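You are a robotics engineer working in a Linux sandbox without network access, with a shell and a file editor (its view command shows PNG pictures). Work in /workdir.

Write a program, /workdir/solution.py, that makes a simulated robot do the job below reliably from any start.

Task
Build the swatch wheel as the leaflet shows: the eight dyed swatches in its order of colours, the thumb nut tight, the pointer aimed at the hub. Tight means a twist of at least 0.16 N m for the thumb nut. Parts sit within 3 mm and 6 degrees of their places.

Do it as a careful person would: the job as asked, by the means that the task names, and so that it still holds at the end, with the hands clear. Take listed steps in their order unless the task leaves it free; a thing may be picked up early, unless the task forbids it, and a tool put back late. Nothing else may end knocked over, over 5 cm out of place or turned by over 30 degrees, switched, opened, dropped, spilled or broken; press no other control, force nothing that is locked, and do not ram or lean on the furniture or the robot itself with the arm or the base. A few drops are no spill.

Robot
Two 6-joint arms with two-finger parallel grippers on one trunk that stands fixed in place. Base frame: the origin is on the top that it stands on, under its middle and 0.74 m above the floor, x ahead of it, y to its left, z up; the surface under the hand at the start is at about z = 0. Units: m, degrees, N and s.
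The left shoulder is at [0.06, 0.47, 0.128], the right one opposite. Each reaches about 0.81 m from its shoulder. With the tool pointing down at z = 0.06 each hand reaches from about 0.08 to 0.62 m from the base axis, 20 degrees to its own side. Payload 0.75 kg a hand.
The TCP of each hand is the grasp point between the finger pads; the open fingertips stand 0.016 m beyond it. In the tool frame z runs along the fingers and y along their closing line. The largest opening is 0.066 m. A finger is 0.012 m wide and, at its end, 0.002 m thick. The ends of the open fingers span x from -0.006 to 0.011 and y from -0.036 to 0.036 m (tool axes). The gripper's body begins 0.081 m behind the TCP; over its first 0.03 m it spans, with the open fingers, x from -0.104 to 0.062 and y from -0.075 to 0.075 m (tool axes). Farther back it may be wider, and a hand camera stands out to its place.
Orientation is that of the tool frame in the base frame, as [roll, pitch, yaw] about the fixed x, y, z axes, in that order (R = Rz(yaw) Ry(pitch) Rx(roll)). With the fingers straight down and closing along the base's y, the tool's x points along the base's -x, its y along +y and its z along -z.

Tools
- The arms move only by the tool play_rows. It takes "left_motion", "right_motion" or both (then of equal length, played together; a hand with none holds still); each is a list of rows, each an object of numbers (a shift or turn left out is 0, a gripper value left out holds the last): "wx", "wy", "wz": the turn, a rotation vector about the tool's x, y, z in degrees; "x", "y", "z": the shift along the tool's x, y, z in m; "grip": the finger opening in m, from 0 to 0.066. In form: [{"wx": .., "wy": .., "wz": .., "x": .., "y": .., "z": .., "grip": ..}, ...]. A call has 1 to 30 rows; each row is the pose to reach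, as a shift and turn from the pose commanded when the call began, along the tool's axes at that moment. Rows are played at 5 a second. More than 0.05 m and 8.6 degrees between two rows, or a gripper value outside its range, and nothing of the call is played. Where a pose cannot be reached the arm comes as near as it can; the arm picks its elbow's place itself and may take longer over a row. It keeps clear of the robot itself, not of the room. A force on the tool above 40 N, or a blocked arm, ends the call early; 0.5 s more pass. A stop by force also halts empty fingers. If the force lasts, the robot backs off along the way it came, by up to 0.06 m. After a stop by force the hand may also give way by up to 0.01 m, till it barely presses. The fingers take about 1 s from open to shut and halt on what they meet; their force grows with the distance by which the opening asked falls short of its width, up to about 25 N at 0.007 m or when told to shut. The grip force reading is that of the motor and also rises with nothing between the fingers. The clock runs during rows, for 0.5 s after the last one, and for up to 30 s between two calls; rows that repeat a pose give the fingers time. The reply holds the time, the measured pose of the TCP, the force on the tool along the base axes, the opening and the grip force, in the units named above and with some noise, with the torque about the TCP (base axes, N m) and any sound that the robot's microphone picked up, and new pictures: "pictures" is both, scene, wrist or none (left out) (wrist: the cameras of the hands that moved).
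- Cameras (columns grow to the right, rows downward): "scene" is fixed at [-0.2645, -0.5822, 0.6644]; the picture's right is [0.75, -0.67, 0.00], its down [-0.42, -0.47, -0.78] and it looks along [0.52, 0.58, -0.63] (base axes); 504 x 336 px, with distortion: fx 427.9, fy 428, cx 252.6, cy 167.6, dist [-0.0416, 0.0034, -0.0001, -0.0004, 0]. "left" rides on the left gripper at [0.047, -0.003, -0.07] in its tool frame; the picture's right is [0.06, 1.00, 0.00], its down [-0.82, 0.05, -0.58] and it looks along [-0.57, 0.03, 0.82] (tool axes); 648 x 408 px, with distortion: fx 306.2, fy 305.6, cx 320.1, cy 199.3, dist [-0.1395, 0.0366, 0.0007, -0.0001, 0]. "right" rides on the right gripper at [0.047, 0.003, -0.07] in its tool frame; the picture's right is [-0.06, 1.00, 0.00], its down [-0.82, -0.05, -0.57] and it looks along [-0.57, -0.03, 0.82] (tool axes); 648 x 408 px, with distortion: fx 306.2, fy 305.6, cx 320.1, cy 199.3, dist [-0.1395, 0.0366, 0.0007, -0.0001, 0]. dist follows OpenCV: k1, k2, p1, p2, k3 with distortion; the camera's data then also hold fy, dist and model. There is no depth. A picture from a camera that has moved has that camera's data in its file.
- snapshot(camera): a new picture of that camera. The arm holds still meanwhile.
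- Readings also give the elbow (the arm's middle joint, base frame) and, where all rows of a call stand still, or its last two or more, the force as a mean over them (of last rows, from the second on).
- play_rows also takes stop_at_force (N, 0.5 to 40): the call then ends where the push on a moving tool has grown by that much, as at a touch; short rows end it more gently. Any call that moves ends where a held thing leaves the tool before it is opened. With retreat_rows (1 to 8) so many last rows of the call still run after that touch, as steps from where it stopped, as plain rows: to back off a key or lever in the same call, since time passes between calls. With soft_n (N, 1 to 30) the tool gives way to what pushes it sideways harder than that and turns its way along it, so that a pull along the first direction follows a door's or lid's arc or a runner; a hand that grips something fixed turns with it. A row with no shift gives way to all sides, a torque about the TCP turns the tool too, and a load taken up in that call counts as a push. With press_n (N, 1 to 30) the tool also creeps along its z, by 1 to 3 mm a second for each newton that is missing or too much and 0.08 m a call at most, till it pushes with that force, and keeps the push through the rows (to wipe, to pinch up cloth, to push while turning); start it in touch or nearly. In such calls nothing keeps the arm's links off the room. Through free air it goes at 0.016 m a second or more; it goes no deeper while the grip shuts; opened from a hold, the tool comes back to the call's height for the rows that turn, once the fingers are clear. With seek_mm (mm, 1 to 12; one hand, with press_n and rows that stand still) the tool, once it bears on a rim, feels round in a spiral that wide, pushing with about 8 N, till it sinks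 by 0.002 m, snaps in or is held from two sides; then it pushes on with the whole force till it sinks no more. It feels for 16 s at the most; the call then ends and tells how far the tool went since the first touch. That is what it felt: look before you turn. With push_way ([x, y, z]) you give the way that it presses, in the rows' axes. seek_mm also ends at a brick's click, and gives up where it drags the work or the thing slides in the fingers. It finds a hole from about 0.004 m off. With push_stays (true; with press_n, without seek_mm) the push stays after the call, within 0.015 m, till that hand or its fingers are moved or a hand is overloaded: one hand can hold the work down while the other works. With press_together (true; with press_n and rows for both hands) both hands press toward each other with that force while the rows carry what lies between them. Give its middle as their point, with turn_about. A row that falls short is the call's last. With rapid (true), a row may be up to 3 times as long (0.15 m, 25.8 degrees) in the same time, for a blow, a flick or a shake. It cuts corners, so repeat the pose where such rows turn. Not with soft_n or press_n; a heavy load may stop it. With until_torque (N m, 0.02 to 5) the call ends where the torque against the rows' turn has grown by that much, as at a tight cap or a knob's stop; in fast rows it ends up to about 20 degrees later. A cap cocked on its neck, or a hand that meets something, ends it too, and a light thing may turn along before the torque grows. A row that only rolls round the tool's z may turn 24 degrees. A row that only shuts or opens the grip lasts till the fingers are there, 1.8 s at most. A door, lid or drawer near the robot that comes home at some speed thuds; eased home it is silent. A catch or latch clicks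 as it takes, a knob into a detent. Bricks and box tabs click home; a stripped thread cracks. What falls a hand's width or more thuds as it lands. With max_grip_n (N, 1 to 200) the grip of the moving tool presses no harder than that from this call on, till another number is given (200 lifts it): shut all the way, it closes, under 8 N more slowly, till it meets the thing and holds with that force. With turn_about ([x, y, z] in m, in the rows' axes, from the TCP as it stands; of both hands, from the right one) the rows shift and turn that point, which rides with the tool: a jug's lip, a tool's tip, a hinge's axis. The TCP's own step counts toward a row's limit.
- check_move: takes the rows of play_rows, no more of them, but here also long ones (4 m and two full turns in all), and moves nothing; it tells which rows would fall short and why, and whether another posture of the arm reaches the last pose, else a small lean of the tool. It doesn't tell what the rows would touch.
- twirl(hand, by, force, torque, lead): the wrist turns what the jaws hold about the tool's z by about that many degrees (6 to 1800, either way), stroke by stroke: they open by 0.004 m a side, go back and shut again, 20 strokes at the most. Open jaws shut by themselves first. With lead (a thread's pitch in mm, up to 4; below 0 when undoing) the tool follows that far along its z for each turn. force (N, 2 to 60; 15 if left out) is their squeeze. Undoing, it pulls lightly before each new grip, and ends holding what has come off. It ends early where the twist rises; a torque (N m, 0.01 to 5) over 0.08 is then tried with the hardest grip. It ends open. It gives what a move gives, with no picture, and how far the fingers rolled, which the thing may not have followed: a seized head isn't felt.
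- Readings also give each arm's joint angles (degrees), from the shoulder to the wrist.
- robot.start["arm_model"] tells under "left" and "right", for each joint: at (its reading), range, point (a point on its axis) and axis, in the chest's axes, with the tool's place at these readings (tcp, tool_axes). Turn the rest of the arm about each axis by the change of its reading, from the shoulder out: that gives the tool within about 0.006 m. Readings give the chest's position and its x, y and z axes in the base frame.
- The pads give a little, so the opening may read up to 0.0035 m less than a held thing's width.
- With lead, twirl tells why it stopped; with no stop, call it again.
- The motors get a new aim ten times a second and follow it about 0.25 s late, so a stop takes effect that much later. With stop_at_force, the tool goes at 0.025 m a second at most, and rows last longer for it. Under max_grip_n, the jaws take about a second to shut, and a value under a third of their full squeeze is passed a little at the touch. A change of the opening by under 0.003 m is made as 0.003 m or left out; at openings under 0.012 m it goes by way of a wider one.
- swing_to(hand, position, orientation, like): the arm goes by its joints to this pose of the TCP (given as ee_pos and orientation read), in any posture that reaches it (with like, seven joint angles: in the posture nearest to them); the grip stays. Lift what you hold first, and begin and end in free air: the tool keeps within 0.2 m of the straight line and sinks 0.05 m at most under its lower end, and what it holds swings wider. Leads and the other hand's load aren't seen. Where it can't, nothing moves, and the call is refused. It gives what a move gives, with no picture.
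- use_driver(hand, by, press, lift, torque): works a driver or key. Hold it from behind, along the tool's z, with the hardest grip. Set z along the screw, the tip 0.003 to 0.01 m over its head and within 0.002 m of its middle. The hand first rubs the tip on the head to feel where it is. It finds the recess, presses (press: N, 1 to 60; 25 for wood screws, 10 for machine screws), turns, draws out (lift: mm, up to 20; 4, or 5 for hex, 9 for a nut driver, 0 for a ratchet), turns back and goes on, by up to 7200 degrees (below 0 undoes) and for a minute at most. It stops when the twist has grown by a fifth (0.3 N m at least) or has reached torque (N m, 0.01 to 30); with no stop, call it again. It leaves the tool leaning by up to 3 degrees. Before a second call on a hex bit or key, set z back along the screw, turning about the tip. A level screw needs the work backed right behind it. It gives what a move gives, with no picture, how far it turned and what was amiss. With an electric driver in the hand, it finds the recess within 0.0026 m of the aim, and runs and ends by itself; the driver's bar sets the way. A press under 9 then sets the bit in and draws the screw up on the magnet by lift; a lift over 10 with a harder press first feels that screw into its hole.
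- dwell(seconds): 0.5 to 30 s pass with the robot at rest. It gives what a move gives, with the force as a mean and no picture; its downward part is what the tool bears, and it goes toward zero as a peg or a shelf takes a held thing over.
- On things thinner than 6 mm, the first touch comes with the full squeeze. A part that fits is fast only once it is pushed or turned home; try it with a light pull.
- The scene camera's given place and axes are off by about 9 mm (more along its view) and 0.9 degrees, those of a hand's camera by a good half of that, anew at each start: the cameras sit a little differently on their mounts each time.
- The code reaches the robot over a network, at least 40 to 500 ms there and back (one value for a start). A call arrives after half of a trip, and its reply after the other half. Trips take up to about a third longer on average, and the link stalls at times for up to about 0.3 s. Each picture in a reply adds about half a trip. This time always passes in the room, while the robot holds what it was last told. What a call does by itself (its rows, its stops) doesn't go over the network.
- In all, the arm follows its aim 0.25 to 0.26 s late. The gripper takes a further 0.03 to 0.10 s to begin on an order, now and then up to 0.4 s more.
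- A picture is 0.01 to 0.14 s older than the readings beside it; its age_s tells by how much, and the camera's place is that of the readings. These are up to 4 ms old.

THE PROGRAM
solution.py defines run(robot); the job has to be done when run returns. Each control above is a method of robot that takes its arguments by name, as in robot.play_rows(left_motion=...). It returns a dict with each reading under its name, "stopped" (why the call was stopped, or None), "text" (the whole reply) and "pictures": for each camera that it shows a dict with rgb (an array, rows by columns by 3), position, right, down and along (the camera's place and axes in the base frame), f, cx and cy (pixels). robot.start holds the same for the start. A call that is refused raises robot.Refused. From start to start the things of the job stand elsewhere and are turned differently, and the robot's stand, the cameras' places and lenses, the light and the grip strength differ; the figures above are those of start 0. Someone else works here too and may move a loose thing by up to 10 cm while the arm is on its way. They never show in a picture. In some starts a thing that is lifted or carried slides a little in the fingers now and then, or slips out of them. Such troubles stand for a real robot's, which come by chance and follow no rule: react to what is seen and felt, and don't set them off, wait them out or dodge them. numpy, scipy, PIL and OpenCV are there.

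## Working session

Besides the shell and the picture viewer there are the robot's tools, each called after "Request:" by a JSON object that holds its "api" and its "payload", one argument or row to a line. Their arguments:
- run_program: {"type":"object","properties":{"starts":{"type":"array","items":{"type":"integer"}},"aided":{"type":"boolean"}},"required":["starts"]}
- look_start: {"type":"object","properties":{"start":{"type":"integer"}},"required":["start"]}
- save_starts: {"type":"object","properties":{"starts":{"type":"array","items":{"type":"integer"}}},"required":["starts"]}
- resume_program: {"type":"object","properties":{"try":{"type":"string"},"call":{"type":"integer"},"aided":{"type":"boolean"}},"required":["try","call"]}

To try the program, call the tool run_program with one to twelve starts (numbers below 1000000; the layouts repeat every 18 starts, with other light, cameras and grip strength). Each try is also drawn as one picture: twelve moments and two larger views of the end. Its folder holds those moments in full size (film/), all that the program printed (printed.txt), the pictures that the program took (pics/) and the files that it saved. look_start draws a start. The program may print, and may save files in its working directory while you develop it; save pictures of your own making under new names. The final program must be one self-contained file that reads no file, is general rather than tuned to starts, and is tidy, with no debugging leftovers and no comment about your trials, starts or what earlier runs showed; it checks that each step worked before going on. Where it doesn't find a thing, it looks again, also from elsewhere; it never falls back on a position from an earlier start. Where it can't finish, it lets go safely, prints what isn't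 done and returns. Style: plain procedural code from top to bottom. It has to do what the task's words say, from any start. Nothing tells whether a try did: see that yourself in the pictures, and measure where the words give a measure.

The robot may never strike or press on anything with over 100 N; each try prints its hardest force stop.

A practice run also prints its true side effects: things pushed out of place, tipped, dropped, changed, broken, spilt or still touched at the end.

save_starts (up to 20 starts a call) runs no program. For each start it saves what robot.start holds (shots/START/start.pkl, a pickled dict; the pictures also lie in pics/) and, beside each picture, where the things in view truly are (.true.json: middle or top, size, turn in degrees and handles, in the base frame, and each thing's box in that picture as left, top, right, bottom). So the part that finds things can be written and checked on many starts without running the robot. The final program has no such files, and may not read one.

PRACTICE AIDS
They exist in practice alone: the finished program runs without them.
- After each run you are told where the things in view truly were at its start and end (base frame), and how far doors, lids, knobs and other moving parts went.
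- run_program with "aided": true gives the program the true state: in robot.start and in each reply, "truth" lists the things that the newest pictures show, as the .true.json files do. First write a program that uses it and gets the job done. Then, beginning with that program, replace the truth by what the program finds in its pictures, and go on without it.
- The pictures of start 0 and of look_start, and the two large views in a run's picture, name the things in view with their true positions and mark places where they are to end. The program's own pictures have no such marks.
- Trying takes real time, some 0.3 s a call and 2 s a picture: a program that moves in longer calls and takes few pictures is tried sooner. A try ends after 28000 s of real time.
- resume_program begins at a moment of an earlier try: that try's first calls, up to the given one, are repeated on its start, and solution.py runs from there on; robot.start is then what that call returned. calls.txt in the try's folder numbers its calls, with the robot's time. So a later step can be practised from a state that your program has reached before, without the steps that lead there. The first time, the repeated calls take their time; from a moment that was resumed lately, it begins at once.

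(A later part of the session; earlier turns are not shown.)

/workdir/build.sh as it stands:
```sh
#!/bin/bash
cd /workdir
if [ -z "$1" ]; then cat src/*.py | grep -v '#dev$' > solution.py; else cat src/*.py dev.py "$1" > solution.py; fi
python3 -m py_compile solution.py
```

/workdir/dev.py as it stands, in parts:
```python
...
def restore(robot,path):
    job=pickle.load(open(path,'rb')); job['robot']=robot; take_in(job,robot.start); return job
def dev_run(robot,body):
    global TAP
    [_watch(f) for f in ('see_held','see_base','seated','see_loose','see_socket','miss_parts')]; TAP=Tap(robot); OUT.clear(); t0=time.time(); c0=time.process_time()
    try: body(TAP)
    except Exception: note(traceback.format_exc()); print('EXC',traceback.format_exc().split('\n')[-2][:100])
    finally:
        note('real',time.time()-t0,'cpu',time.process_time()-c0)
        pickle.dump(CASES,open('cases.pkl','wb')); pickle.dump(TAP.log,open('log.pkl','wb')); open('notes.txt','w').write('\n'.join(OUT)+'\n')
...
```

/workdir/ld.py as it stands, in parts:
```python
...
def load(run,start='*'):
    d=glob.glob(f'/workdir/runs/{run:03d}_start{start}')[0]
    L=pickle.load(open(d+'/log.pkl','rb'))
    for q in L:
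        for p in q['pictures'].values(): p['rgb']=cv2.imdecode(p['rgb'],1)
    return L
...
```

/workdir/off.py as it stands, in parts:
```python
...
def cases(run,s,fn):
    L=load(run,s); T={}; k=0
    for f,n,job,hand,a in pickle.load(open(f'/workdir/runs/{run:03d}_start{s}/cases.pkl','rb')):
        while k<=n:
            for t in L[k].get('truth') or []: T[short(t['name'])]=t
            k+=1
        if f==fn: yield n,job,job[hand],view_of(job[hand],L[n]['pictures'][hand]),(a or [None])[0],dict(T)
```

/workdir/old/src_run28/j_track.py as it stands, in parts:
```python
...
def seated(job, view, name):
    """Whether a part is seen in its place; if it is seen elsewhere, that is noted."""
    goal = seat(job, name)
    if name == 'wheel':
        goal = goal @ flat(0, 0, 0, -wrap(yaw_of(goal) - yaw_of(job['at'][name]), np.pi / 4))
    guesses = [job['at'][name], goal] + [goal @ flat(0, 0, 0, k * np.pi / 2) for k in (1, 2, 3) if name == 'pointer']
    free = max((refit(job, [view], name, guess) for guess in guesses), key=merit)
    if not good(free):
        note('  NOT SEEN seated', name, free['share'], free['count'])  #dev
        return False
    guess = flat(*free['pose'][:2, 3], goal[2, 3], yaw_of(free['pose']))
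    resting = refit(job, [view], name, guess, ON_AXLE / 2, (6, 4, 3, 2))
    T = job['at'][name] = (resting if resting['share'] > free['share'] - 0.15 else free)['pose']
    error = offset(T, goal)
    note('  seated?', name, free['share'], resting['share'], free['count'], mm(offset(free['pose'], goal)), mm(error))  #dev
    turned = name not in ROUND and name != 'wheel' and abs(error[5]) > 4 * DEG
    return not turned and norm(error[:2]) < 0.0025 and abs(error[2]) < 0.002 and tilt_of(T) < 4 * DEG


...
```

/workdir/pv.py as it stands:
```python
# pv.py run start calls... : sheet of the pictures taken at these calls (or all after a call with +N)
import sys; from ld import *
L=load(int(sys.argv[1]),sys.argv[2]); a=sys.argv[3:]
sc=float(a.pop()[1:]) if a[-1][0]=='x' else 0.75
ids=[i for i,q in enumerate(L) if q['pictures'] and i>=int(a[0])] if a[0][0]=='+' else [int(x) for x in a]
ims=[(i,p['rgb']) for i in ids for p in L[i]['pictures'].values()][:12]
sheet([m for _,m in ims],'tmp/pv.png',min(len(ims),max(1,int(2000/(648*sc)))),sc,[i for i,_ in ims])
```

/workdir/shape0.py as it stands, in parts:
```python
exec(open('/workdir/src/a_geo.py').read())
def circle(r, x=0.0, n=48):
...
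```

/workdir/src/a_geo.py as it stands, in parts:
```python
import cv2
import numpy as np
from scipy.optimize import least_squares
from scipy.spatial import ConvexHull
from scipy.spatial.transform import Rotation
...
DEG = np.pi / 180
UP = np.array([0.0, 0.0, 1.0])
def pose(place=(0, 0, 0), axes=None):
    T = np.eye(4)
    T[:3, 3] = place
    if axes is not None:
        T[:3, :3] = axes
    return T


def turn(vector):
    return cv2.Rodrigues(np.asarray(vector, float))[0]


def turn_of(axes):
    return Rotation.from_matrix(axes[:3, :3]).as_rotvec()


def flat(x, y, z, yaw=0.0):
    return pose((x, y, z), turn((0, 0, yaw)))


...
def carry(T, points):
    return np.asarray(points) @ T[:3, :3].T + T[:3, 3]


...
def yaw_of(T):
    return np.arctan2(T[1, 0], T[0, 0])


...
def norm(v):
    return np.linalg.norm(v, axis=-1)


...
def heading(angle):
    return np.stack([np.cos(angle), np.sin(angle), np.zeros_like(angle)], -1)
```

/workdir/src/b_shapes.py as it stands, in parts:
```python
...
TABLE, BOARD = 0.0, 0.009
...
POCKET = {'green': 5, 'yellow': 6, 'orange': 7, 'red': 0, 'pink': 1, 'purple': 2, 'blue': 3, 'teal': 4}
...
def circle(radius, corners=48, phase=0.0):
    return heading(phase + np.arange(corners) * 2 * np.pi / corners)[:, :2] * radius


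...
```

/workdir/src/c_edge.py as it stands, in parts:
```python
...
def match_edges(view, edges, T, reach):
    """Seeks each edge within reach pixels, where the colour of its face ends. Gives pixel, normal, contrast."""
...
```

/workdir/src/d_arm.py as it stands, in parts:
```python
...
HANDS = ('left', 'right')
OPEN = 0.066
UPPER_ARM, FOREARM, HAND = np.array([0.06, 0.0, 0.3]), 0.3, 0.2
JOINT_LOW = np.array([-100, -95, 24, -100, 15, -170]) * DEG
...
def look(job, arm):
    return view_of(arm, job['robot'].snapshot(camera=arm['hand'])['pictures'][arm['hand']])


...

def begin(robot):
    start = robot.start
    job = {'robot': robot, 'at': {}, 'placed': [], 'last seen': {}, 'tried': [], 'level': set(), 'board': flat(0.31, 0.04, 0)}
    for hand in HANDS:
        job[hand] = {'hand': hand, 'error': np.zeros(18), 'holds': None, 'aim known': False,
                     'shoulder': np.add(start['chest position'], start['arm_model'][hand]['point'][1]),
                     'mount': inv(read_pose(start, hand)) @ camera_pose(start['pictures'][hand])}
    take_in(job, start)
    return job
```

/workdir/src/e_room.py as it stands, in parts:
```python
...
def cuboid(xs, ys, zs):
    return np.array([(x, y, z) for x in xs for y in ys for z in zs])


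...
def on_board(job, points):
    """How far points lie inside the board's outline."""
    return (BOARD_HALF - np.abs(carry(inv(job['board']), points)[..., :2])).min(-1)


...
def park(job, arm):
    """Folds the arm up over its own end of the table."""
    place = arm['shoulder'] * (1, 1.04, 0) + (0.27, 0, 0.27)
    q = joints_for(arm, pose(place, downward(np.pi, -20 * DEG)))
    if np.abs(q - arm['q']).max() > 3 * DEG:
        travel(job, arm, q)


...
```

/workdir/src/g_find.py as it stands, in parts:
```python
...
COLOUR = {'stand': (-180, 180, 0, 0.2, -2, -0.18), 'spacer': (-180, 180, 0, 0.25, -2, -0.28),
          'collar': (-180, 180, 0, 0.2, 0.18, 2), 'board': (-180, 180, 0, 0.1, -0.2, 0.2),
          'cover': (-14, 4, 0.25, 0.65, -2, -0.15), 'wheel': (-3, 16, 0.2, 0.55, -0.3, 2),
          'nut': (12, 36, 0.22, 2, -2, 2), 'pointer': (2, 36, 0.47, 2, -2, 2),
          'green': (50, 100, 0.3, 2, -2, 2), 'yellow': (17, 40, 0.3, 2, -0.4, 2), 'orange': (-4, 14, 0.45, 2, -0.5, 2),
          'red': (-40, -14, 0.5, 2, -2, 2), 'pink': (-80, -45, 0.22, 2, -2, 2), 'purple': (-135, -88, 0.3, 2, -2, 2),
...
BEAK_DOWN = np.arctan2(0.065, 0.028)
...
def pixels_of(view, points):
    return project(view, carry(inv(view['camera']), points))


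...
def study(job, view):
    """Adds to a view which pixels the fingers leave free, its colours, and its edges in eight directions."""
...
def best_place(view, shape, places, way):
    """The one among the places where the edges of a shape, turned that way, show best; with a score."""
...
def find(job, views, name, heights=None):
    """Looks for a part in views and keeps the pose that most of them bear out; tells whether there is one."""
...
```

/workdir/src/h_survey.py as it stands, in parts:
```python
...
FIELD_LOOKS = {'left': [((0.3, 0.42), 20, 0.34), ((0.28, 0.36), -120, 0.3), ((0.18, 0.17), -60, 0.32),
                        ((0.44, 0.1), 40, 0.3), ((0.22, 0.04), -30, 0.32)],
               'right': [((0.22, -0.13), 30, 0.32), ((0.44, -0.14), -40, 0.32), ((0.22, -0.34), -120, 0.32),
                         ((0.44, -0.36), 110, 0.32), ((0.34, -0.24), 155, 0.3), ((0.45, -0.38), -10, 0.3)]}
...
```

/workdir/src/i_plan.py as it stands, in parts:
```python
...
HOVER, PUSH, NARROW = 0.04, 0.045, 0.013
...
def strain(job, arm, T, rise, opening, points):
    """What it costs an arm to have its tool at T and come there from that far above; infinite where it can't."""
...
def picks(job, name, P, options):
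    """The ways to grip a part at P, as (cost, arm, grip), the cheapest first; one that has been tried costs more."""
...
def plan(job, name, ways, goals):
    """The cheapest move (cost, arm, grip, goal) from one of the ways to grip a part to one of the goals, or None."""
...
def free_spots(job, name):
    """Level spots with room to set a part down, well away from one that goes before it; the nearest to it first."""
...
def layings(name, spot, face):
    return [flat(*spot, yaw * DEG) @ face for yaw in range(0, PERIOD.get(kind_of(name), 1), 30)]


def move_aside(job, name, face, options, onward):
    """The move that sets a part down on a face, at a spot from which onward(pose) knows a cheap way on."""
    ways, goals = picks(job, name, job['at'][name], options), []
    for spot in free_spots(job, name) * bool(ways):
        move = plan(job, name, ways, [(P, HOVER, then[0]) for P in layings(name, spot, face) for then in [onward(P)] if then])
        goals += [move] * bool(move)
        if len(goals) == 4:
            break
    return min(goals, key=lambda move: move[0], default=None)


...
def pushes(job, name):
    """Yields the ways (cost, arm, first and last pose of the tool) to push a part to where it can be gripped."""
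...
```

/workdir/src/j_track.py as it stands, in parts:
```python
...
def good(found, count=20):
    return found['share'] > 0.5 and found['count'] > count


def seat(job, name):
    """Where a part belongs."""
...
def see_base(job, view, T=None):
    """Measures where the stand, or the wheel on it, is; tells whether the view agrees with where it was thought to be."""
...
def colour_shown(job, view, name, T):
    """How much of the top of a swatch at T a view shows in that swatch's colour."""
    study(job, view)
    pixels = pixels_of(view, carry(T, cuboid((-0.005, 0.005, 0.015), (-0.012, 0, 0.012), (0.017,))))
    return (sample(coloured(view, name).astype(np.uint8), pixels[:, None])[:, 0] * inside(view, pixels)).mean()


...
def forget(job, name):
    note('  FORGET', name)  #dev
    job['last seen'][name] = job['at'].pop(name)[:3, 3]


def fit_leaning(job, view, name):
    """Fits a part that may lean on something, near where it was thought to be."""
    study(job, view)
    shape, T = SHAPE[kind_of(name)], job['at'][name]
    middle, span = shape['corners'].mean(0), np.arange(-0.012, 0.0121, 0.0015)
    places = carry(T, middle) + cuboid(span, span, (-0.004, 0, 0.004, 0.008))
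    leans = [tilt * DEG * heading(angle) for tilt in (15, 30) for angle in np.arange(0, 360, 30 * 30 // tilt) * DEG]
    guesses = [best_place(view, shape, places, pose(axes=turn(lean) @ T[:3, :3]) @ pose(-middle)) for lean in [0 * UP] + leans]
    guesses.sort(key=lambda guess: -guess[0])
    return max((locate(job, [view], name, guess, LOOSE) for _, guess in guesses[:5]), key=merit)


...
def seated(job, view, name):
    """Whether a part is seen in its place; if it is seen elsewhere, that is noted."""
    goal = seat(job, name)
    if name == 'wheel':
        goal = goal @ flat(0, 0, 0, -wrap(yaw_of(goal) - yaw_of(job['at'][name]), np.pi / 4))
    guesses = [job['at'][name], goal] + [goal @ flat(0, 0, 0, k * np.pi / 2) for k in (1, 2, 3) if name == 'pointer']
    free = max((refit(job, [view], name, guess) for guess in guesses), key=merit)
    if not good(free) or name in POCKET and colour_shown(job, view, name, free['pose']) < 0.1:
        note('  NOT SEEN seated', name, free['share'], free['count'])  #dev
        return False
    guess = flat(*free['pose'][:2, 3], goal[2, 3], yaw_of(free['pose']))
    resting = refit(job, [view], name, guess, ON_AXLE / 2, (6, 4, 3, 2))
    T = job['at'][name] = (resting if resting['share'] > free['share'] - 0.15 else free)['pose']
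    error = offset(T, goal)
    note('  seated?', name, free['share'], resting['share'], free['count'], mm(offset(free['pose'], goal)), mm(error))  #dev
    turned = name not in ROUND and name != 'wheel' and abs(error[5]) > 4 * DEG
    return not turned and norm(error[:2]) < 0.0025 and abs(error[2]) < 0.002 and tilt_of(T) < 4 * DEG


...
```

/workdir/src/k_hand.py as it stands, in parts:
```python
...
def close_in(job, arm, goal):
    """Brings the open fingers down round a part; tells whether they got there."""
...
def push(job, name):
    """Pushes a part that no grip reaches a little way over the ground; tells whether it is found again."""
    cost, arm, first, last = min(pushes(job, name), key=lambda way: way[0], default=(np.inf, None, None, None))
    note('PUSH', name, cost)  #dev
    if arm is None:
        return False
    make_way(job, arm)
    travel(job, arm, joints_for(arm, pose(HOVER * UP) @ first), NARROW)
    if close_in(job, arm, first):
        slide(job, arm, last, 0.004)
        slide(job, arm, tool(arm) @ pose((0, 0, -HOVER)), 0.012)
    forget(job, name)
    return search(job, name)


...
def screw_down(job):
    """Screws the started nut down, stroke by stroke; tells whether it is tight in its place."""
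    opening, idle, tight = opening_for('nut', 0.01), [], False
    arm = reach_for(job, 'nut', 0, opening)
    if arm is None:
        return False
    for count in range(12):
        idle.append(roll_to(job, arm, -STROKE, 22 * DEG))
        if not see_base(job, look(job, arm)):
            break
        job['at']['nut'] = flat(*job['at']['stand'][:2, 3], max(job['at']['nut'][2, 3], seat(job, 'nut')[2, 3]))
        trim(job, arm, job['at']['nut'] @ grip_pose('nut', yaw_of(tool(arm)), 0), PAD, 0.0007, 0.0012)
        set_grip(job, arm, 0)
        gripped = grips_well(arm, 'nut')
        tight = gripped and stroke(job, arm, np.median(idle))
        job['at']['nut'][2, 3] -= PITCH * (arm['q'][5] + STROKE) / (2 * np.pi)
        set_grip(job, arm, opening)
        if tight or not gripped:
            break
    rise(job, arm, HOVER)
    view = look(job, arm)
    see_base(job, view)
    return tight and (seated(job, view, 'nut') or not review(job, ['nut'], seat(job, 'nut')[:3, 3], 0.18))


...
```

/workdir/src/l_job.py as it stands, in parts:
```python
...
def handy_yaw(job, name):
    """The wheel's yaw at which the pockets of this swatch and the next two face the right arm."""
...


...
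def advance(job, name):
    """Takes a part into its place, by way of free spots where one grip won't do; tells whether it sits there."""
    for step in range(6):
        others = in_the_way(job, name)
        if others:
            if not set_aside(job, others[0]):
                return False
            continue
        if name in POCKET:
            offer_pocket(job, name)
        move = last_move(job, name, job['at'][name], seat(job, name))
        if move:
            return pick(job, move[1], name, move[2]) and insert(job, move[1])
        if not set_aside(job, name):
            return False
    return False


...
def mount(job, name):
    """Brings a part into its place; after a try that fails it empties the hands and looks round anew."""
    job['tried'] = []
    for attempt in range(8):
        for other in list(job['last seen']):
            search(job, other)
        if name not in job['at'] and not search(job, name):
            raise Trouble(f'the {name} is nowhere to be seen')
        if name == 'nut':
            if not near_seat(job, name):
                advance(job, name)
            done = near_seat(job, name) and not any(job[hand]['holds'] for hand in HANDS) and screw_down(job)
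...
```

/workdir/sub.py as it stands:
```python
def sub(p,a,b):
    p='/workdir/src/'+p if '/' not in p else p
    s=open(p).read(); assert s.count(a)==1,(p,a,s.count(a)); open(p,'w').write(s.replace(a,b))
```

```bash
cd /workdir && cat > t49.py <<'E'
exec(open('off.py').read())
def note(*a): pass
for n,job,arm,view,name,_ in cases(24,25,'seated'):
    if name not in ('yellow','orange','red'): continue
    study(job,view); px=pixels_of(view,carry(seat(job,name),cuboid((-0.005, 0.005, 0.015), (-0.012, 0, 0.012), (0.017,)))).round().astype(int)
    print(n,name,arm['hand'],'grey',arm['grey'],'rgb',np.median(view['soft'][px[:,1],px[:,0]],0),'tint',np.median(view['tint'][:,px[:,1],px[:,0]].astype(float),1),COLOUR[name])
E
python3 t49.py; python3 pv.py 24 25 273 x1
```

```text
128 yellow right grey [183.01 180.48 172.4 ] rgb [230.7  184.3   30.44] tint [23.34  1.26 -0.41] (17, 40, 0.3, 2, -0.4, 2)
145 orange right grey [187.81 185.05 175.1 ] rgb [254.32 154.74  57.9 ] tint [ 9.01  0.89 -0.28] (-4, 14, 0.45, 2, -0.5, 2)
178 red right grey [198.52 195.69 185.4 ] rgb [232.65  55.62  44.53] tint [-24.86   1.05  -0.73] (-40, -14, 0.5, 2, -2, 2)
273 yellow left grey [184.99 188.31 179.59] rgb [254.62 254.81 178.57] tint [27.36  0.24  0.19] (17, 40, 0.3, 2, -0.4, 2)
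273 orange left grey [184.99 188.31 179.59] rgb [254.1  200.32 126.15] tint [7.26 0.44 0.01] (-4, 14, 0.45, 2, -0.5, 2)
273 red left grey [184.99 188.31 179.59] rgb [254.2   75.16  64.04] tint [-25.45   0.94  -0.47] (-40, -14, 0.5, 2, -2, 2)
```

View /workdir/tmp/pv.png

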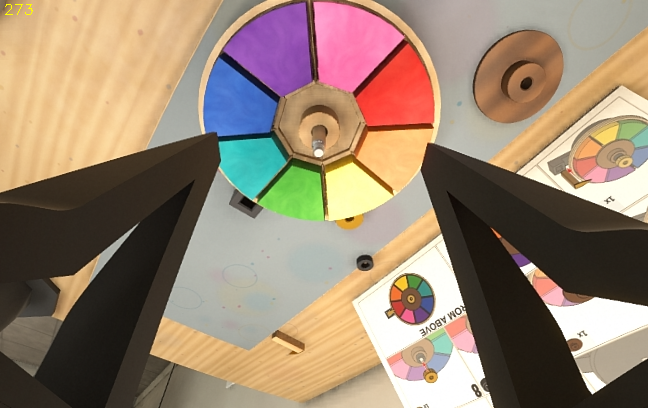

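```bash
cd /workdir && python3 - <<'E'
from sub import sub
sub('j_track.py','''    if not good(free) or name in POCKET and colour_shown(job, view, name, free['pose']) < 0.1:
''','''    if not good(free):
''')
E
cat > xb.py <<'E'


def body(robot):
    job = restore(robot, '/workdir/runs/028_start109/ck_survey.pkl')
    for hand in HANDS:
        job[hand]['aim known'] = False
    job['wheel yaw'] = handy_yaw(job, 'green')
    job['at']['collar'] = flat(0.246, -0.05, BOARD)
    forget(job, 'collar')
    mount(job, 'collar')
    for hand in HANDS:
        park(job, job[hand])


def run(robot):
    dev_run(robot, body)
E
./build.sh xb.py; sed -n 72,76p runs/029_start109/calls.txt
```

```text
72 173.8 s play_rows
73 175.5 s play_rows
74 175.8 s snapshot
75 182.1 s play_rows
76 187.1 s play_rows
```

Request:
{"api": "resume_program", "payload": {
  "try": "029_start109",
  "call": 74,
  "aided": false
}}

```text
start 109: the program ran to its end; ended at 266 s after 34 calls; force stops 0; side effects: none; picture: runs/031_start109/film.png
truly, at the start (base frame, m): wheel stand middle [0.285, -0.012, 0.057], turned -90.0 degrees; bearing collar middle [0.116, -0.139, 0.01], turned -57.0 degrees; ribbed wheel middle [0.268, 0.397, 0.021], turned 28.0 degrees; red swatch middle [0.305, -0.27, 0.018], turned 0.0 degrees; orange swatch middle [0.21, -0.175, 0.018], turned -170.0 degrees; yellow swatch middle [0.4, -0.27, 0.018], turned -15.0 degrees; green swatch middle [0.191, -0.373, 0.018], turned -73.0 degrees; teal swatch middle [0.305, -0.175, 0.018], turned 175.0 degrees; blue swatch middle [0.423, -0.15, 0.018], turned 12.0 degrees; purple swatch middle [0.21, -0.27, 0.018], turned 165.0 degrees; pink swatch middle [0.319, -0.373, 0.018], turned -117.0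 degrees; hub cover middle [0.421, 0.2, 0.018], turned 11.0 degrees; hub spacer middle [0.418, 0.041, 0.014], turned -123.0 degrees; pointer post middle [0.445, -0.391, 0.043], turned 178.0 degrees; thumb nut middle [0.444, -0.055, 0.018], turned 77.0 degrees; swatch board middle [0.315, 0.01, 0.005], turned -90.0 degrees
truly, at the end (base frame, m): wheel stand middle [0.285, -0.012, 0.057], turned -90.0 degrees; bearing collar middle [0.285, 0.02, 0.035], turned 70.0 degrees; ribbed wheel middle [0.268, 0.397, 0.021], turned 28.0 degrees; red swatch middle [0.305, -0.27, 0.018], turned 0.0 degrees; orange swatch middle [0.21, -0.175, 0.018], turned -170.0 degrees; yellow swatch middle [0.4, -0.27, 0.018], turned -15.0 degrees; green swatch middle [0.191, -0.373, 0.018], turned -73.0 degrees; teal swatch middle [0.305, -0.175, 0.018], turned 175.0 degrees; blue swatch middle [0.423, -0.15, 0.018], turned 12.0 degrees; purple swatch middle [0.21, -0.27, 0.018], turned 165.0 degrees; pink swatch middle [0.319, -0.373, 0.018], turned -117.0 degrees; hub cover middle [0.421, 0.2, 0.018], turned 11.0 degrees; pointer post middle [0.446, -0.391, 0.043], turned 178.0 degrees; thumb nut middle [0.444, -0.055, 0.018], turned 77.0 degrees
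```

```bash
cd /workdir && grep -v "trim\|lower\|truth" runs/031_start109/notes.txt | cut -c1-170; ./build.sh; python3 -m pyflakes solution.py 2>&1 | head; python3 - <<'E'
import ast,re
src=open('/workdir/solution.py').read(); t=ast.parse(src)
names=[n.name for n in t.body if isinstance(n,(ast.FunctionDef,ast.ClassDef))]
for n in t.body:
    if isinstance(n,ast.Assign):
        for x in n.targets: names+=[e.id for e in ast.walk(x) if isinstance(e,ast.Name)]
loads=[e.id for e in ast.walk(t) if isinstance(e,ast.Name) and isinstance(e.ctx,ast.Load)]
print('unused globals',[n for n in names if n not in loads])
print('dups',[n for n in set(names) if names.count(n)>1])
import builtins
for f in t.body:
    if isinstance(f,ast.FunctionDef):
        st={e.id for e in ast.walk(f) if isinstance(e,ast.Name) and isinstance(e.ctx,ast.Store)}|{a.arg for e in ast.walk(f) if isinstance(e,ast.arguments) for a in e.args+[x for x in (e.vararg,e.kwarg) if x]}|{e.name for e in ast.walk(f) if isinstance(e,ast.ExceptHandler) and e.name}
        ld={e.id for e in ast.walk(f) if isinstance(e,ast.Name) and isinstance(e.ctx,ast.Load)}
        if st-ld-{'_'}: print(f.name,'unused',st-ld-{'_'})
        und=ld-st-set(names)-set(dir(builtins))-{'np','cv2','ConvexHull','Rotation','least_squares'}
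        if und: print(f.name,'undefined',und)
        sh=st&set(names)
        if sh: print(f.name,'shadows',sh)
print('least_squares' in loads, len(src.split('\n')), max(map(len,src.split('\n'))), sum(len(l)>120 for l in src.split('\n')))
E
```

```text
[0 176s]   FORGET collar
[5 189s] found collar None [248.83 -54.54  16.  ] 15.34
[5 189s] pick collar right [ 62.75  17.85 105.56   9.73  41.56  89.36]
[7 195s]   loose collar 0.36860332 89 [  0.93  -4.71  -7.02 -15.21   2.08  -2.3 ]
[7 195s]   leaning collar 0.980198 101 [  6.63   3.31   4.41   9.7  -25.12  -1.29]
[7 195s] FAILED TRY collar
[10 206s]   base 0.8178938 459 [ 0.19  0.05 -0.1  -0.06 -0.22  0.04]
[13 216s] pick collar right [  71.51   18.75  103.81  -17.6    45.47 -154.48]
[15 223s]   loose collar 0.95238096 105 [ 0.27  0.11  0.04 -0.02  0.62 -0.18]
[22 234s]   held collar 0.60 0.68817204 93 [-0.05 -0.15  0.48  0.07 -0.19 -0.08] gap 38.80
[22 234s] put collar 2.02 [ 71.35  33.3   78.04 -17.95  57.79  68.1 ]
[25 246s]   held collar 0.61 0.69142455 93 [-0.04 -0.02  0.32  0.03 -0.89 -0.05] gap 38.80
[25 246s]   base 0.91327107 195 [-0.13  0.18  0.12  0.07  0.19 -0.1 ]
[33 260s]   base 0.94015425 354 [ 0.14  0.19 -0.05  0.1  -0.28  0.13]
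[33 260s]   seated? collar 0.9655172 0.98245615 58 [  -0.58   -0.15    0.32    0.19    0.15 -135.18] [  -0.41   -0.16    0.05    0.03    0.01 -135.16]
[33 260s] CHECKPOINT collar call 33
[34 266s] real 60.10 cpu 3.26
python3.13: No module named pyflakes
unused globals ['run']
dups []
joints_of shadows {'rise'}
adjust shadows {'mount'}
over_ground shadows {'rise'}
strain shadows {'rise'}
best_goal shadows {'rise'}
find_base shadows {'spins'}
push unused {'cost'}
insert unused {'attempt'}
screw_down unused {'count'}
advance unused {'step'}
mount unused {'attempt'}
False 1958 142 28
```

```bash
cd /workdir && grep -n '.\{121,\}' src/*.py | grep -v '#dev$'; grep -n "\brise\b" src/d_arm.py src/i_plan.py; grep -n "mount" src/f_cal.py; grep -n spins src/j_track.py
```

```text
src/b_shapes.py:108:             *[edge((*b, 0.065), (*a, 0.065), -UP, UP * 0, (2, -1), step=0.002) for a, b in zip(blade[1:], np.roll(blade, -1, 0)[1:])]],
src/c_edge.py:132:        matches = [(view, edges[:, :3], *match_edges(view, edges, T, reach)) for view, edges in sights if len(edges) > 11]
src/c_edge.py:137:        trust = np.clip((contrast - 4) / 20, 0, 1) * np.concatenate([np.where(m[1][:, 2] < 1e-4, 0.4, 1) for m in matches])
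src/d_arm.py:94:            rows.append(dict(zip(('x', 'y', 'z', 'wx', 'wy', 'wz'), map(float, np.r_[step[:3, 3], turn_of(step) / DEG]))))
src/d_arm.py:208:    job = {'robot': robot, 'at': {}, 'placed': [], 'last seen': {}, 'tried': [], 'level': set(), 'board': flat(0.31, 0.04, 0)}
src/e_room.py:3:MAST = np.array([(*p, z) for z in np.arange(0, 0.3, 0.02) for p in circle(np.interp(z, (0.04, 0.06, 0.12), (0.05, 0.036, 0.022)), 12)])
src/g_find.py:16:LEAFLET = {'solids': [hull(np.r_[cuboid((0.165, 0.5), (-0.26, 0.3), (0,)), cuboid((0.305, 0.5), (-0.26, 0.3), (0.28,))])]}
src/g_find.py:48:    view['tint'] = np.array([np.arctan2(leafy, warm) / DEG, np.hypot(warm, leafy), (red + green + blue) / 3], np.float16)
src/g_find.py:60:    return view['free'] & ((hue - h0) % 360 <= h1 - h0) & (saturation >= s0) & (saturation < s1) & (light > l0) & (light < l1)
src/g_find.py:66:    field = np.stack(np.meshgrid(np.arange(0, 0.7, cell), np.arange(-0.7, 0.7, cell), [BOARD], indexing='ij'), -1)[:, :, 0]
src/g_find.py:78:        score = cv2.filter2D(np.clip(votes, -1, 1), -1, np.sign(depth) * (depth > -0.02), borderType=cv2.BORDER_CONSTANT)
src/g_find.py:85:    turns = [(0, 0, 0)] + [(np.pi / 2, 0, 0), (-np.pi / 2, 0, 0), (0, np.pi / 2, 0), (0, -BEAK_DOWN, 0)] * (kind == 'pointer')
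src/g_find.py:152:    fits = [fit([view], shape, T, LOOSE if heights else LEVEL, others, (6, 4, 3, 2)) for score, T in guesses[:6] if score > 0.15]
src/h_survey.py:3:# For each hand: the wrist's roll and the distance of its looks at the stand; a spot, a roll and a distance for the rest.
src/h_survey.py:50:    views += [look_at(job, arm, (*spot, 0.02), roll * DEG, distance) for spot, roll, distance in FIELD_LOOKS[arm['hand']]]
src/h_survey.py:63:                find(job, sorted(views, key=lambda view: (view['hand'] == 'left') == (name in POCKET or name == 'pointer')), name)
src/i_plan.py:39:        found += [pose(-0.021 * UP) @ grip_pose(name, azimuth * DEG, lean * DEG) for azimuth in (90, 270) for lean in leans[abs(leans) >= 50]]
src/i_plan.py:95:                ways += [(tried + strain(job, job[hand], P @ G, HOVER, opening, points), job[hand], G) for hand in HANDS]
src/i_plan.py:128:    spots = spots[(room > radius + (0.04 if name == 'pointer' else 0.022)) & (np.abs(on_board(job, spots)) > radius + 0.01)]
src/i_plan.py:147:        move = plan(job, name, ways, [(P, HOVER, then[0]) for P in layings(name, spot, face) for then in [onward(P)] if then])
src/i_plan.py:180:                cost = strain(job, arm, first, HOVER, NARROW, np.r_[points, own]) + strain(job, arm, last, HOVER, NARROW, points)
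src/j_track.py:75:    """Measures where the stand, or the wheel on it, is; tells whether the view agrees with where it was thought to be."""
src/j_track.py:77:    guesses = [flat(*T[:2, 3], BOARD + SEAT.get(base_of(job), 0), yaw_of(T) + spin * DEG) for spin in (0, 8, -8, 15, -15, 22)]
src/j_track.py:137:    guesses = [best_place(view, shape, places, pose(axes=turn(lean) @ T[:3, :3]) @ pose(-middle)) for lean in [0 * UP] + leans]
src/j_track.py:162:    near = dict(view, camera=back @ view['camera'], blinds=[(shape, back @ T, grow) for shape, T, grow in view['blinds']])
src/j_track.py:215:    field = sorted((np.r_[spot, 0.02] for hand in HANDS for spot, _, _ in FIELD_LOOKS[hand]), key=lambda spot: norm(spot - last))
src/k_hand.py:181:    stages = [height for height in (entry - 0.007, entry - 0.022) if height > 0.005] + [-0.0012 if name in POCKET else 0]
src/k_hand.py:209:    if see_base(job, look(job, arm)) and close_in(job, arm, flat(*job['at']['stand'][:2, 3], job['at'][name][2, 3]) @ G):
src/d_arm.py:41:    rise = np.arctan2(norm(wrist[:2]), wrist[2]) - np.arccos(
src/d_arm.py:43:    fore = rise + np.arccos(np.clip((span ** 2 - upper ** 2 - FOREARM ** 2) / (2 * upper * FOREARM), -1, 1))
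src/d_arm.py:45:    shoulder = rise - np.arctan2(UPPER_ARM[0], UPPER_ARM[2])
src/i_plan.py:55:    lifted = (pose(rise * P[2, :3]) @ G for rise in np.arange(least, 0.0071, 0.001))
src/i_plan.py:59:def strain(job, arm, T, rise, opening, points):
src/i_plan.py:62:    spare = min(slack(q), slack(joints_for(arm, pose(rise * UP) @ T)))
src/i_plan.py:80:    """Among (pose, rise, cost), the cheapest place to take a part to in this grip: gives its cost and pose."""
src/i_plan.py:81:    return min(((cost + strain(job, arm, P @ G, rise, opening_for(name, 0.008), points), P)
src/i_plan.py:82:                for goal, rise, cost in goals for P in spins(name, goal)), key=lambda option: option[0])
9:def find_mount(arm, views):
11:    views = [dict(view, camera=arm['mount'], blinds=[]) for view in views]
18:        at = project(view, carry(inv(arm['mount']), carry(T, edges[:, :3]) - shifts[:, None]))
25:            view['camera'] = nudge(arm['mount'], step)
33:    arm['error'][12:], arm['mount found'] = step, (step, weight)
58:            error, (mount, weight) = job[hand]['error'], job[hand]['mount found']
60:            terms.append((arms[hand][12:], np.eye(6), weight, error[12:] - mount))
101:    for span, step, spins in ((0.13, 0.003, range(0, 360, 45)), (0.004, 0.002, range(0, 360, 2))):
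103:        guesses = [best_place(view, shape, places, flat(0, 0, 0, yaw_of(T) + spin * DEG)) for spin in spins]
```

```bash
cd /workdir && ./build.sh && cp solution.py tmp/before_tidy.py && python3 - <<'E'
from sub import sub
# line wraps only
sub('b_shapes.py',"step=0.002) for a, b in zip(blade[1:]","step=0.002)\n               for a, b in zip(blade[1:]")
sub('c_edge.py',"*match_edges(view, edges, T, reach)) for view, edges in sights if","*match_edges(view, edges, T, reach))\n                   for view, edges in sights if")
sub('c_edge.py',"        trust = np.clip((contrast - 4) / 20, 0, 1) * np.concatenate([np.where(m[1][:, 2] < 1e-4, 0.4, 1) for m in matches])\n",
 "        sharpness = np.concatenate([np.where(match[1][:, 2] < 1e-4, 0.4, 1) for match in matches])\n        trust = np.clip((contrast - 4) / 20, 0, 1) * sharpness\n")
sub('d_arm.py',"            rows.append(dict(zip(('x', 'y', 'z', 'wx', 'wy', 'wz'), map(float, np.r_[step[:3, 3], turn_of(step) / DEG]))))\n",
 "            rows.append(dict(zip(ROW_KEYS, np.r_[step[:3, 3], turn_of(step) / DEG].tolist())))\n")
sub('d_arm.py',"OPEN = 0.066\n","ROW_KEYS = ('x', 'y', 'z', 'wx', 'wy', 'wz')\nOPEN = 0.066\n")
sub('d_arm.py',"""def begin(robot):
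    start = robot.start
    job = {'robot': robot, 'at': {}, 'placed': [], 'last seen': {}, 'tried': [], 'level': set(), 'board': flat(0.31, 0.04, 0)}
""",'''def begin(robot):
    """What is known of the job: the arms, the poses of the parts ('at'), those in their places and those missed."""
    start = robot.start
    job = {'robot': robot, 'at': {}, 'placed': [], 'last seen': {}, 'tried': [], 'level': set()}
    # Till the board is found, the looks aim at the middle of the hands' reach.
    job['board'] = flat(0.31, 0.04, 0)
''')
sub('d_arm.py',"""    rise = np.arctan2(norm(wrist[:2]), wrist[2]) - np.arccos(""","""    slant = np.arctan2(norm(wrist[:2]), wrist[2]) - np.arccos(""")
sub('d_arm.py',"fore = rise + np","fore = slant + np")
sub('d_arm.py',"shoulder = rise - np","shoulder = slant - np")
sub('e_room.py',"for z in np.arange(0, 0.3, 0.02) for p in circle(","for z in np.arange(0, 0.3, 0.02)\n                 for p in circle(")
sub('f_cal.py',"error, (mount, weight) = job","error, (found, weight) = job")
sub('f_cal.py',"error[12:] - mount))","error[12:] - found))")
sub('g_find.py',"cuboid((0.165, 0.5), (-0.26, 0.3), (0,)), cuboid(","cuboid((0.165, 0.5), (-0.26, 0.3), (0,)),\n                                 cuboid(")
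sub('g_find.py',"    view['tint'] = np.array([np.arctan2(leafy, warm) / DEG, np.hypot(warm, leafy), (red + green + blue) / 3], np.float16)\n",
 "    tint = [np.arctan2(leafy, warm) / DEG, np.hypot(warm, leafy), (red + green + blue) / 3]\n    view['tint'] = np.array(tint, np.float16)\n")
sub('g_find.py',"    return view['free'] & ((hue - h0) % 360 <= h1 - h0) & (saturation >= s0) & (saturation < s1) & (light > l0) & (light < l1)\n",
 "    return (view['free'] & ((hue - h0) % 360 <= h1 - h0) & (saturation >= s0) & (saturation < s1)\n            & (light > l0) & (light < l1))\n")
sub('g_find.py',"    field = np.stack(np.meshgrid(np.arange(0, 0.7, cell), np.arange(-0.7, 0.7, cell), [BOARD], indexing='ij'), -1)[:, :, 0]\n",
 "    xs, ys = np.arange(0, 0.7, cell), np.arange(-0.7, 0.7, cell)\n    field = np.stack(np.meshgrid(xs, ys, [BOARD], indexing='ij'), -1)[:, :, 0]\n")
sub('g_find.py',"        score = cv2.filter2D(np.clip(votes, -1, 1), -1, np.sign(depth) * (depth > -0.02), borderType=cv2.BORDER_CONSTANT)\n",
 "        outline = np.sign(depth) * (depth > -0.02)\n        score = cv2.filter2D(np.clip(votes, -1, 1), -1, outline, borderType=cv2.BORDER_CONSTANT)\n")
sub('g_find.py',"    turns = [(0, 0, 0)] + [(np.pi / 2, 0, 0), (-np.pi / 2, 0, 0), (0, np.pi / 2, 0), (0, -BEAK_DOWN, 0)] * (kind == 'pointer')\n",
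 "    turns = [(0, 0, 0)]\n    if kind == 'pointer':\n        turns += [(np.pi / 2, 0, 0), (-np.pi / 2, 0, 0), (0, np.pi / 2, 0), (0, -BEAK_DOWN, 0)]\n")
sub('g_find.py',"(6, 4, 3, 2)) for score, T in guesses[:6]","(6, 4, 3, 2))\n            for score, T in guesses[:6]")
sub('h_survey.py',"# For each hand: the wrist's roll and the distance of its looks at the stand; a spot, a roll and a distance for the rest.\nSTAND_LOOKS = {'left': [(100, 0.26), (-110, 0.26), (155, 0.24)], 'right': [(80, 0.28), (-80, 0.28)]}\n",
 "# The wrist's roll and the distance of each hand's looks at the stand.\nSTAND_LOOKS = {'left': [(100, 0.26), (-110, 0.26), (155, 0.24)], 'right': [(80, 0.28), (-80, 0.28)]}\n# Spot, roll and distance of the looks that cover the rest of each hand's reach.\n")
sub('h_survey.py',"roll * DEG, distance) for spot, roll, distance in","roll * DEG, distance)\n              for spot, roll, distance in")
sub('h_survey.py',"                find(job, sorted(views, key=lambda view: (view['hand'] == 'left') == (name in POCKET or name == 'pointer')), name)\n",
 "                first = 'right' if name in POCKET or name == 'pointer' else 'left'\n                find(job, sorted(views, key=lambda view: view['hand'] != first), name)\n")
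sub('i_plan.py',"lean * DEG) for azimuth in (90, 270) for lean","lean * DEG)\n                  for azimuth in (90, 270) for lean")
sub('i_plan.py',"job[hand], G) for hand in HANDS]","job[hand], G)\n                         for hand in HANDS]")
sub('i_plan.py',"    spots = spots[(room > radius + (0.04 if name == 'pointer' else 0.022)) & (np.abs(on_board(job, spots)) > radius + 0.01)]\n",
 "    margin = 0.04 if name == 'pointer' else 0.022\n    spots = spots[(room > radius + margin) & (np.abs(on_board(job, spots)) > radius + 0.01)]\n")
sub('i_plan.py',"""    ways, goals = picks(job, name, job['at'][name], options), []
    for spot in free_spots(job, name) * bool(ways):
        move = plan(job, name, ways, [(P, HOVER, then[0]) for P in layings(name, spot, face) for then in [onward(P)] if then])
        goals += [move] * bool(move)
        if len(goals) == 4:
            break
    return min(goals, key""","""    ways, moves = picks(job, name, job['at'][name], options), []
    for spot in free_spots(job, name) if ways else ():
        goals = [(P, HOVER, then[0]) for P in layings(name, spot, face) for then in [onward(P)] if then]
        move = plan(job, name, ways, goals)
        if move:
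            moves.append(move)
        if len(moves) == 4:
            break
    return min(moves, key""")
sub('i_plan.py',"np.r_[points, own]) + strain(job, arm, last, HOVER, NARROW, points)\n","np.r_[points, own])\n                cost += strain(job, arm, last, HOVER, NARROW, points)\n")
sub('i_plan.py',"(pose(rise * P[2, :3]) @ G for rise in","(pose(height * P[2, :3]) @ G for height in")
sub('i_plan.py',"def strain(job, arm, T, rise, opening","def strain(job, arm, T, height, opening")
sub('i_plan.py',"pose(rise * UP) @ T)))","pose(height * UP) @ T)))")
sub('i_plan.py',"Among (pose, rise, cost)","Among (pose, height to come from, cost)")
sub('i_plan.py',"the cheapest place to take a part to in this grip: gives its cost and pose.","the cheapest goal for a part in this grip: gives its cost and pose.")
sub('i_plan.py',"P @ G, rise, opening_for","P @ G, height, opening_for")
sub('i_plan.py',"for goal, rise, cost in goals","for goal, height, cost in goals")
sub('j_track.py',"tells whether the view agrees with where it was thought to be.","tells whether the view agrees with what was thought.")
sub('j_track.py',"yaw_of(T) + spin * DEG) for spin in (0, 8,","yaw_of(T) + spin * DEG)\n               for spin in (0, 8,")
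sub('j_track.py',"for span, step, spins in ((0.13","for span, step, turns in ((0.13")
sub('j_track.py',"* DEG)) for spin in spins]","* DEG)) for spin in turns]")
sub('j_track.py',"""    leans = [tilt * DEG * heading(angle) for tilt in (15, 30) for angle in np.arange(0, 360, 30 * 30 // tilt) * DEG]
    guesses = [best_place(view, shape, places, pose(axes=turn(lean) @ T[:3, :3]) @ pose(-middle)) for lean in [0 * UP] + leans]
""","""    leans = [tilt * DEG * heading(angle) for tilt, count in ((0, 1), (15, 6), (30, 12))
             for angle in np.arange(count) * 2 * np.pi / count]
    guesses = [best_place(view, shape, places, pose(axes=turn(lean) @ T[:3, :3]) @ pose(-middle)) for lean in leans]
""")
sub('j_track.py',"    near = dict(view, camera=back @ view['camera'], blinds=[(shape, back @ T, grow) for shape, T, grow in view['blinds']])\n",
 "    blinds = [(shape, back @ T, grow) for shape, T, grow in view['blinds']]\n    near = dict(view, camera=back @ view['camera'], blinds=blinds)\n")
sub('j_track.py',"    field = sorted((np.r_[spot, 0.02] for hand in HANDS for spot, _, _ in FIELD_LOOKS[hand]), key=lambda spot: norm(spot - last))\n",
 "    field = [np.r_[spot, 0.02] for hand in HANDS for spot, _, _ in FIELD_LOOKS[hand]]\n    field.sort(key=lambda spot: norm(spot - last))\n")
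sub('k_hand.py',"    stages = [height for height in (entry - 0.007, entry - 0.022) if height > 0.005] + [-0.0012 if name in POCKET else 0]\n    for attempt in range(3):",
 "    stages = [height for height in (entry - 0.007, entry - 0.022) if height > 0.005]\n    stages.append(-0.0012 if name in POCKET else 0)\n    for _ in range(3):")
sub('k_hand.py',"""    if see_base(job, look(job, arm)) and close_in(job, arm, flat(*job['at']['stand'][:2, 3], job['at'][name][2, 3]) @ G):
        return arm
    return None
""","""    if not see_base(job, look(job, arm)):
        return None
    return arm if close_in(job, arm, flat(*job['at']['stand'][:2, 3], job['at'][name][2, 3]) @ G) else None
""")
sub('k_hand.py',"for count in range(12):","for _ in range(12):")
sub('k_hand.py',"    cost, arm, first, last = min(pushes(job, name), key=lambda way: way[0], default=(np.inf, None, None, None))\n    note('PUSH', name, cost)  #dev\n",
 "    _, arm, first, last = min(pushes(job, name), key=lambda way: way[0], default=(np.inf, None, None, None))\n    note('PUSH', name)  #dev\n")
sub('l_job.py',"for step in range(6):","for _ in range(6):")
sub('l_job.py',"for attempt in range(8):","for _ in range(8):")
sub('a_geo.py',"import cv2\n",'''"""Builds the swatch wheel.

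The hand cameras first look round the table. Models of the parts are fitted to the edges in their pictures, which
finds the parts and also the errors of both arms. Then each part is picked and put in its place in the leaflet's
order, with a look before the grip, one at the part in the hand, one before it goes in and one after.
"""
import cv2
''')
sub('a_geo.py',"from scipy.optimize import least_squares\n","")
E
./build.sh; grep -n '.\{121,\}' solution.py; grep -n least_squares *.py | grep -v "^t[0-9]\|^ba\|^kin\|^fing\|^shape" | head -3; diff tmp/before_tidy.py solution.py | grep -c '^[<>]'; grep -n '#' solution.py | grep -v -- '-----' | cut -c1-150
```

```text
145
84:# Pockets counter-clockwise from the pointer, as the leaflet shows from above, in the order of its steps 4 and 5.
86:# Height of each part's underside over that of the stand, once it is in its place.
345:        # Shadow blurs the edges on which a thing stands.
365:# How far a joint stays behind its aim through friction, and how far it sags under the arm's weight.
566:    # Till the board is found, the looks aim at the middle of the hands' reach.
727:# How far off the joints' readings, the arm's foot and the camera's seat on the hand may be.
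818:# Ranges of hue (degrees), saturation and brightness, each taken against the grey of the board.
826:# A point of each shape where its colour shows, and the turn that brings the shape back onto itself.
1045:# The wrist's roll and the distance of each hand's looks at the stand.
1047:# Spot, roll and distance of the looks that cover the rest of each hand's reach.
1131:# Width of each part between the fingers, and how high over its underside their tips are set.
1135:# How far the fingers may lean against a part's axis when it goes into its place; the nut is turned about their line.
1166:        # Held across, it has a finger under its blade, which needs room.
1197:    # An arm that is nearly straight holds its height badly.
1321:# A part between the pads can only slide along them and swivel about their closing line.
1782:        # The readings are noisy: the fewer of them, the farther they have to lie over the mark.
```

Request:
{"api": "save_starts", "payload": {
  "starts": [7777,54321,400003,999998]
}}

```text
shots/7777: start.pkl, pics/000_scene.true.json, pics/000_right.true.json, pics/000_left.true.json
shots/54321: start.pkl, pics/000_scene.true.json, pics/000_right.true.json, pics/000_left.true.json
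shots/400003: start.pkl, pics/000_scene.true.json, pics/000_right.true.json, pics/000_left.true.json
shots/999998: start.pkl, pics/000_scene.true.json, pics/000_right.true.json, pics/000_left.true.json
```

Request:
{"api": "look_start", "payload": {
  "start": 876543
}}

```text
time: 0.0
left_ee_pos: [0.3507, 0.0345, 0.2198]
left_orientation: [178.9, -0.7, 179.6]
left_force: [1.3, -1.0, 0.5]
left_ft_torque: [0.07, 0.05, -0.02]
left_finger_gap: 0.066
left_grip_force: 0.1
left_joint angles: [56.3, 44.8, 0.0, 21.5, 0.0, 115.0, 55.8]
left_elbow: [0.2008, 0.2591, 0.299]
right_ee_pos: [0.313, -0.3355, 0.2679]
right_orientation: [-179.6, -0.9, -179.9]
right_force: [1.0, 0.1, -0.2]
right_ft_torque: [-0.01, 0.04, 0.03]
right_finger_gap: 0.066
right_grip_force: 0.0
right_joint angles: [28.0, -12.7, 0.0, 96.2, 0.1, 97.5, 27.8]
right_elbow: [0.053, -0.4739, 0.4341]
chest position: [0.0, -0.0001, 0.1278]
chest axes: [[1.0, 0.0, 0.0], [0.0, 1.0, 0.0], [0.0, 0.0, 1.0]]
pictures: runs/033_start876543/pics/000_scene.png, runs/033_start876543/pics/000_right.png, runs/033_start876543/pics/000_left.png
```

```bash
cd /workdir && python3 - <<'E'
import cv2,numpy as np,json,pickle
ims=[]
for s in (7777,54321,400003,999998):
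    row=[]
    for k in (s,s%18):
        im=cv2.imread(f'shots/{k}/pics/000_scene.png'); T=json.load(open(f'shots/{k}/pics/000_scene.true.json'))
        T=T if isinstance(T,list) else T.get('things',T)
        b=[t['box'] for t in T if 'leaflet' in t['name']]
        x0,y0,x1,y1=map(int,b[0]) if b else (250,0,504,170)
        row.append(cv2.resize(im[max(y0,0):y1,max(x0,0):x1],(450,400),interpolation=cv2.INTER_CUBIC))
    ims.append(np.vstack(row))
cv2.imwrite('tmp/leaf.png',np.hstack(ims))
E
```

```text
(no output)
```

View /workdir/tmp/leaf.png

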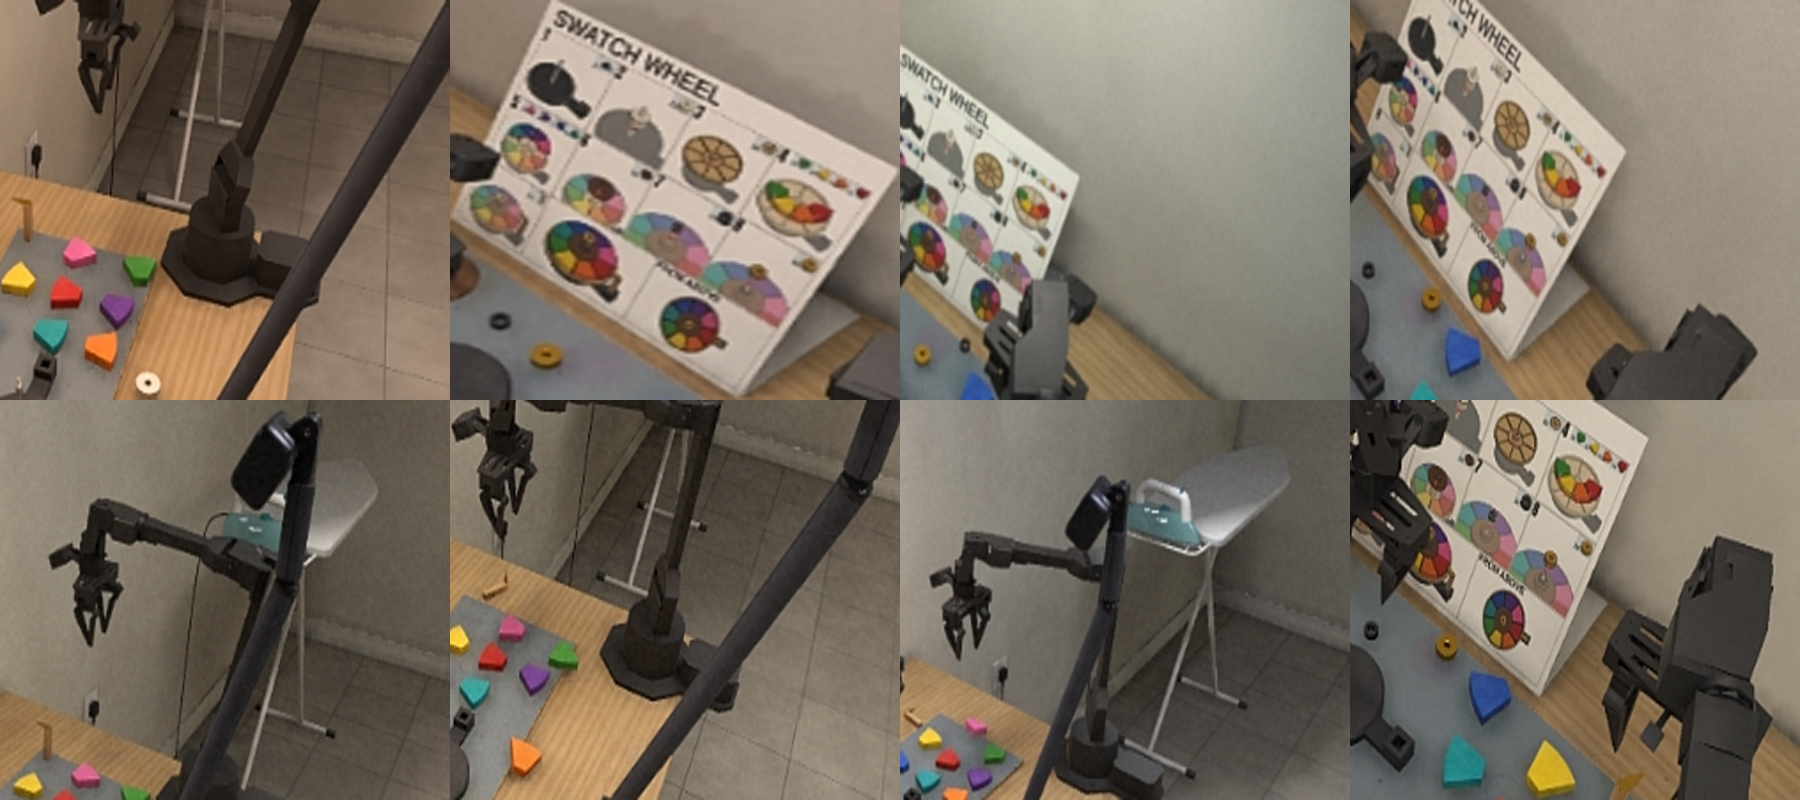

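```bash
cd /workdir && ./build.sh && grep -c "note(\|checkpoint\|say_truth\|open(\|pickle\|truth" solution.py; md5sum solution.py; cp solution.py old/final_a.py
```

```text
0
e34c8638b06ccb921f6c091867807a97  solution.py
```

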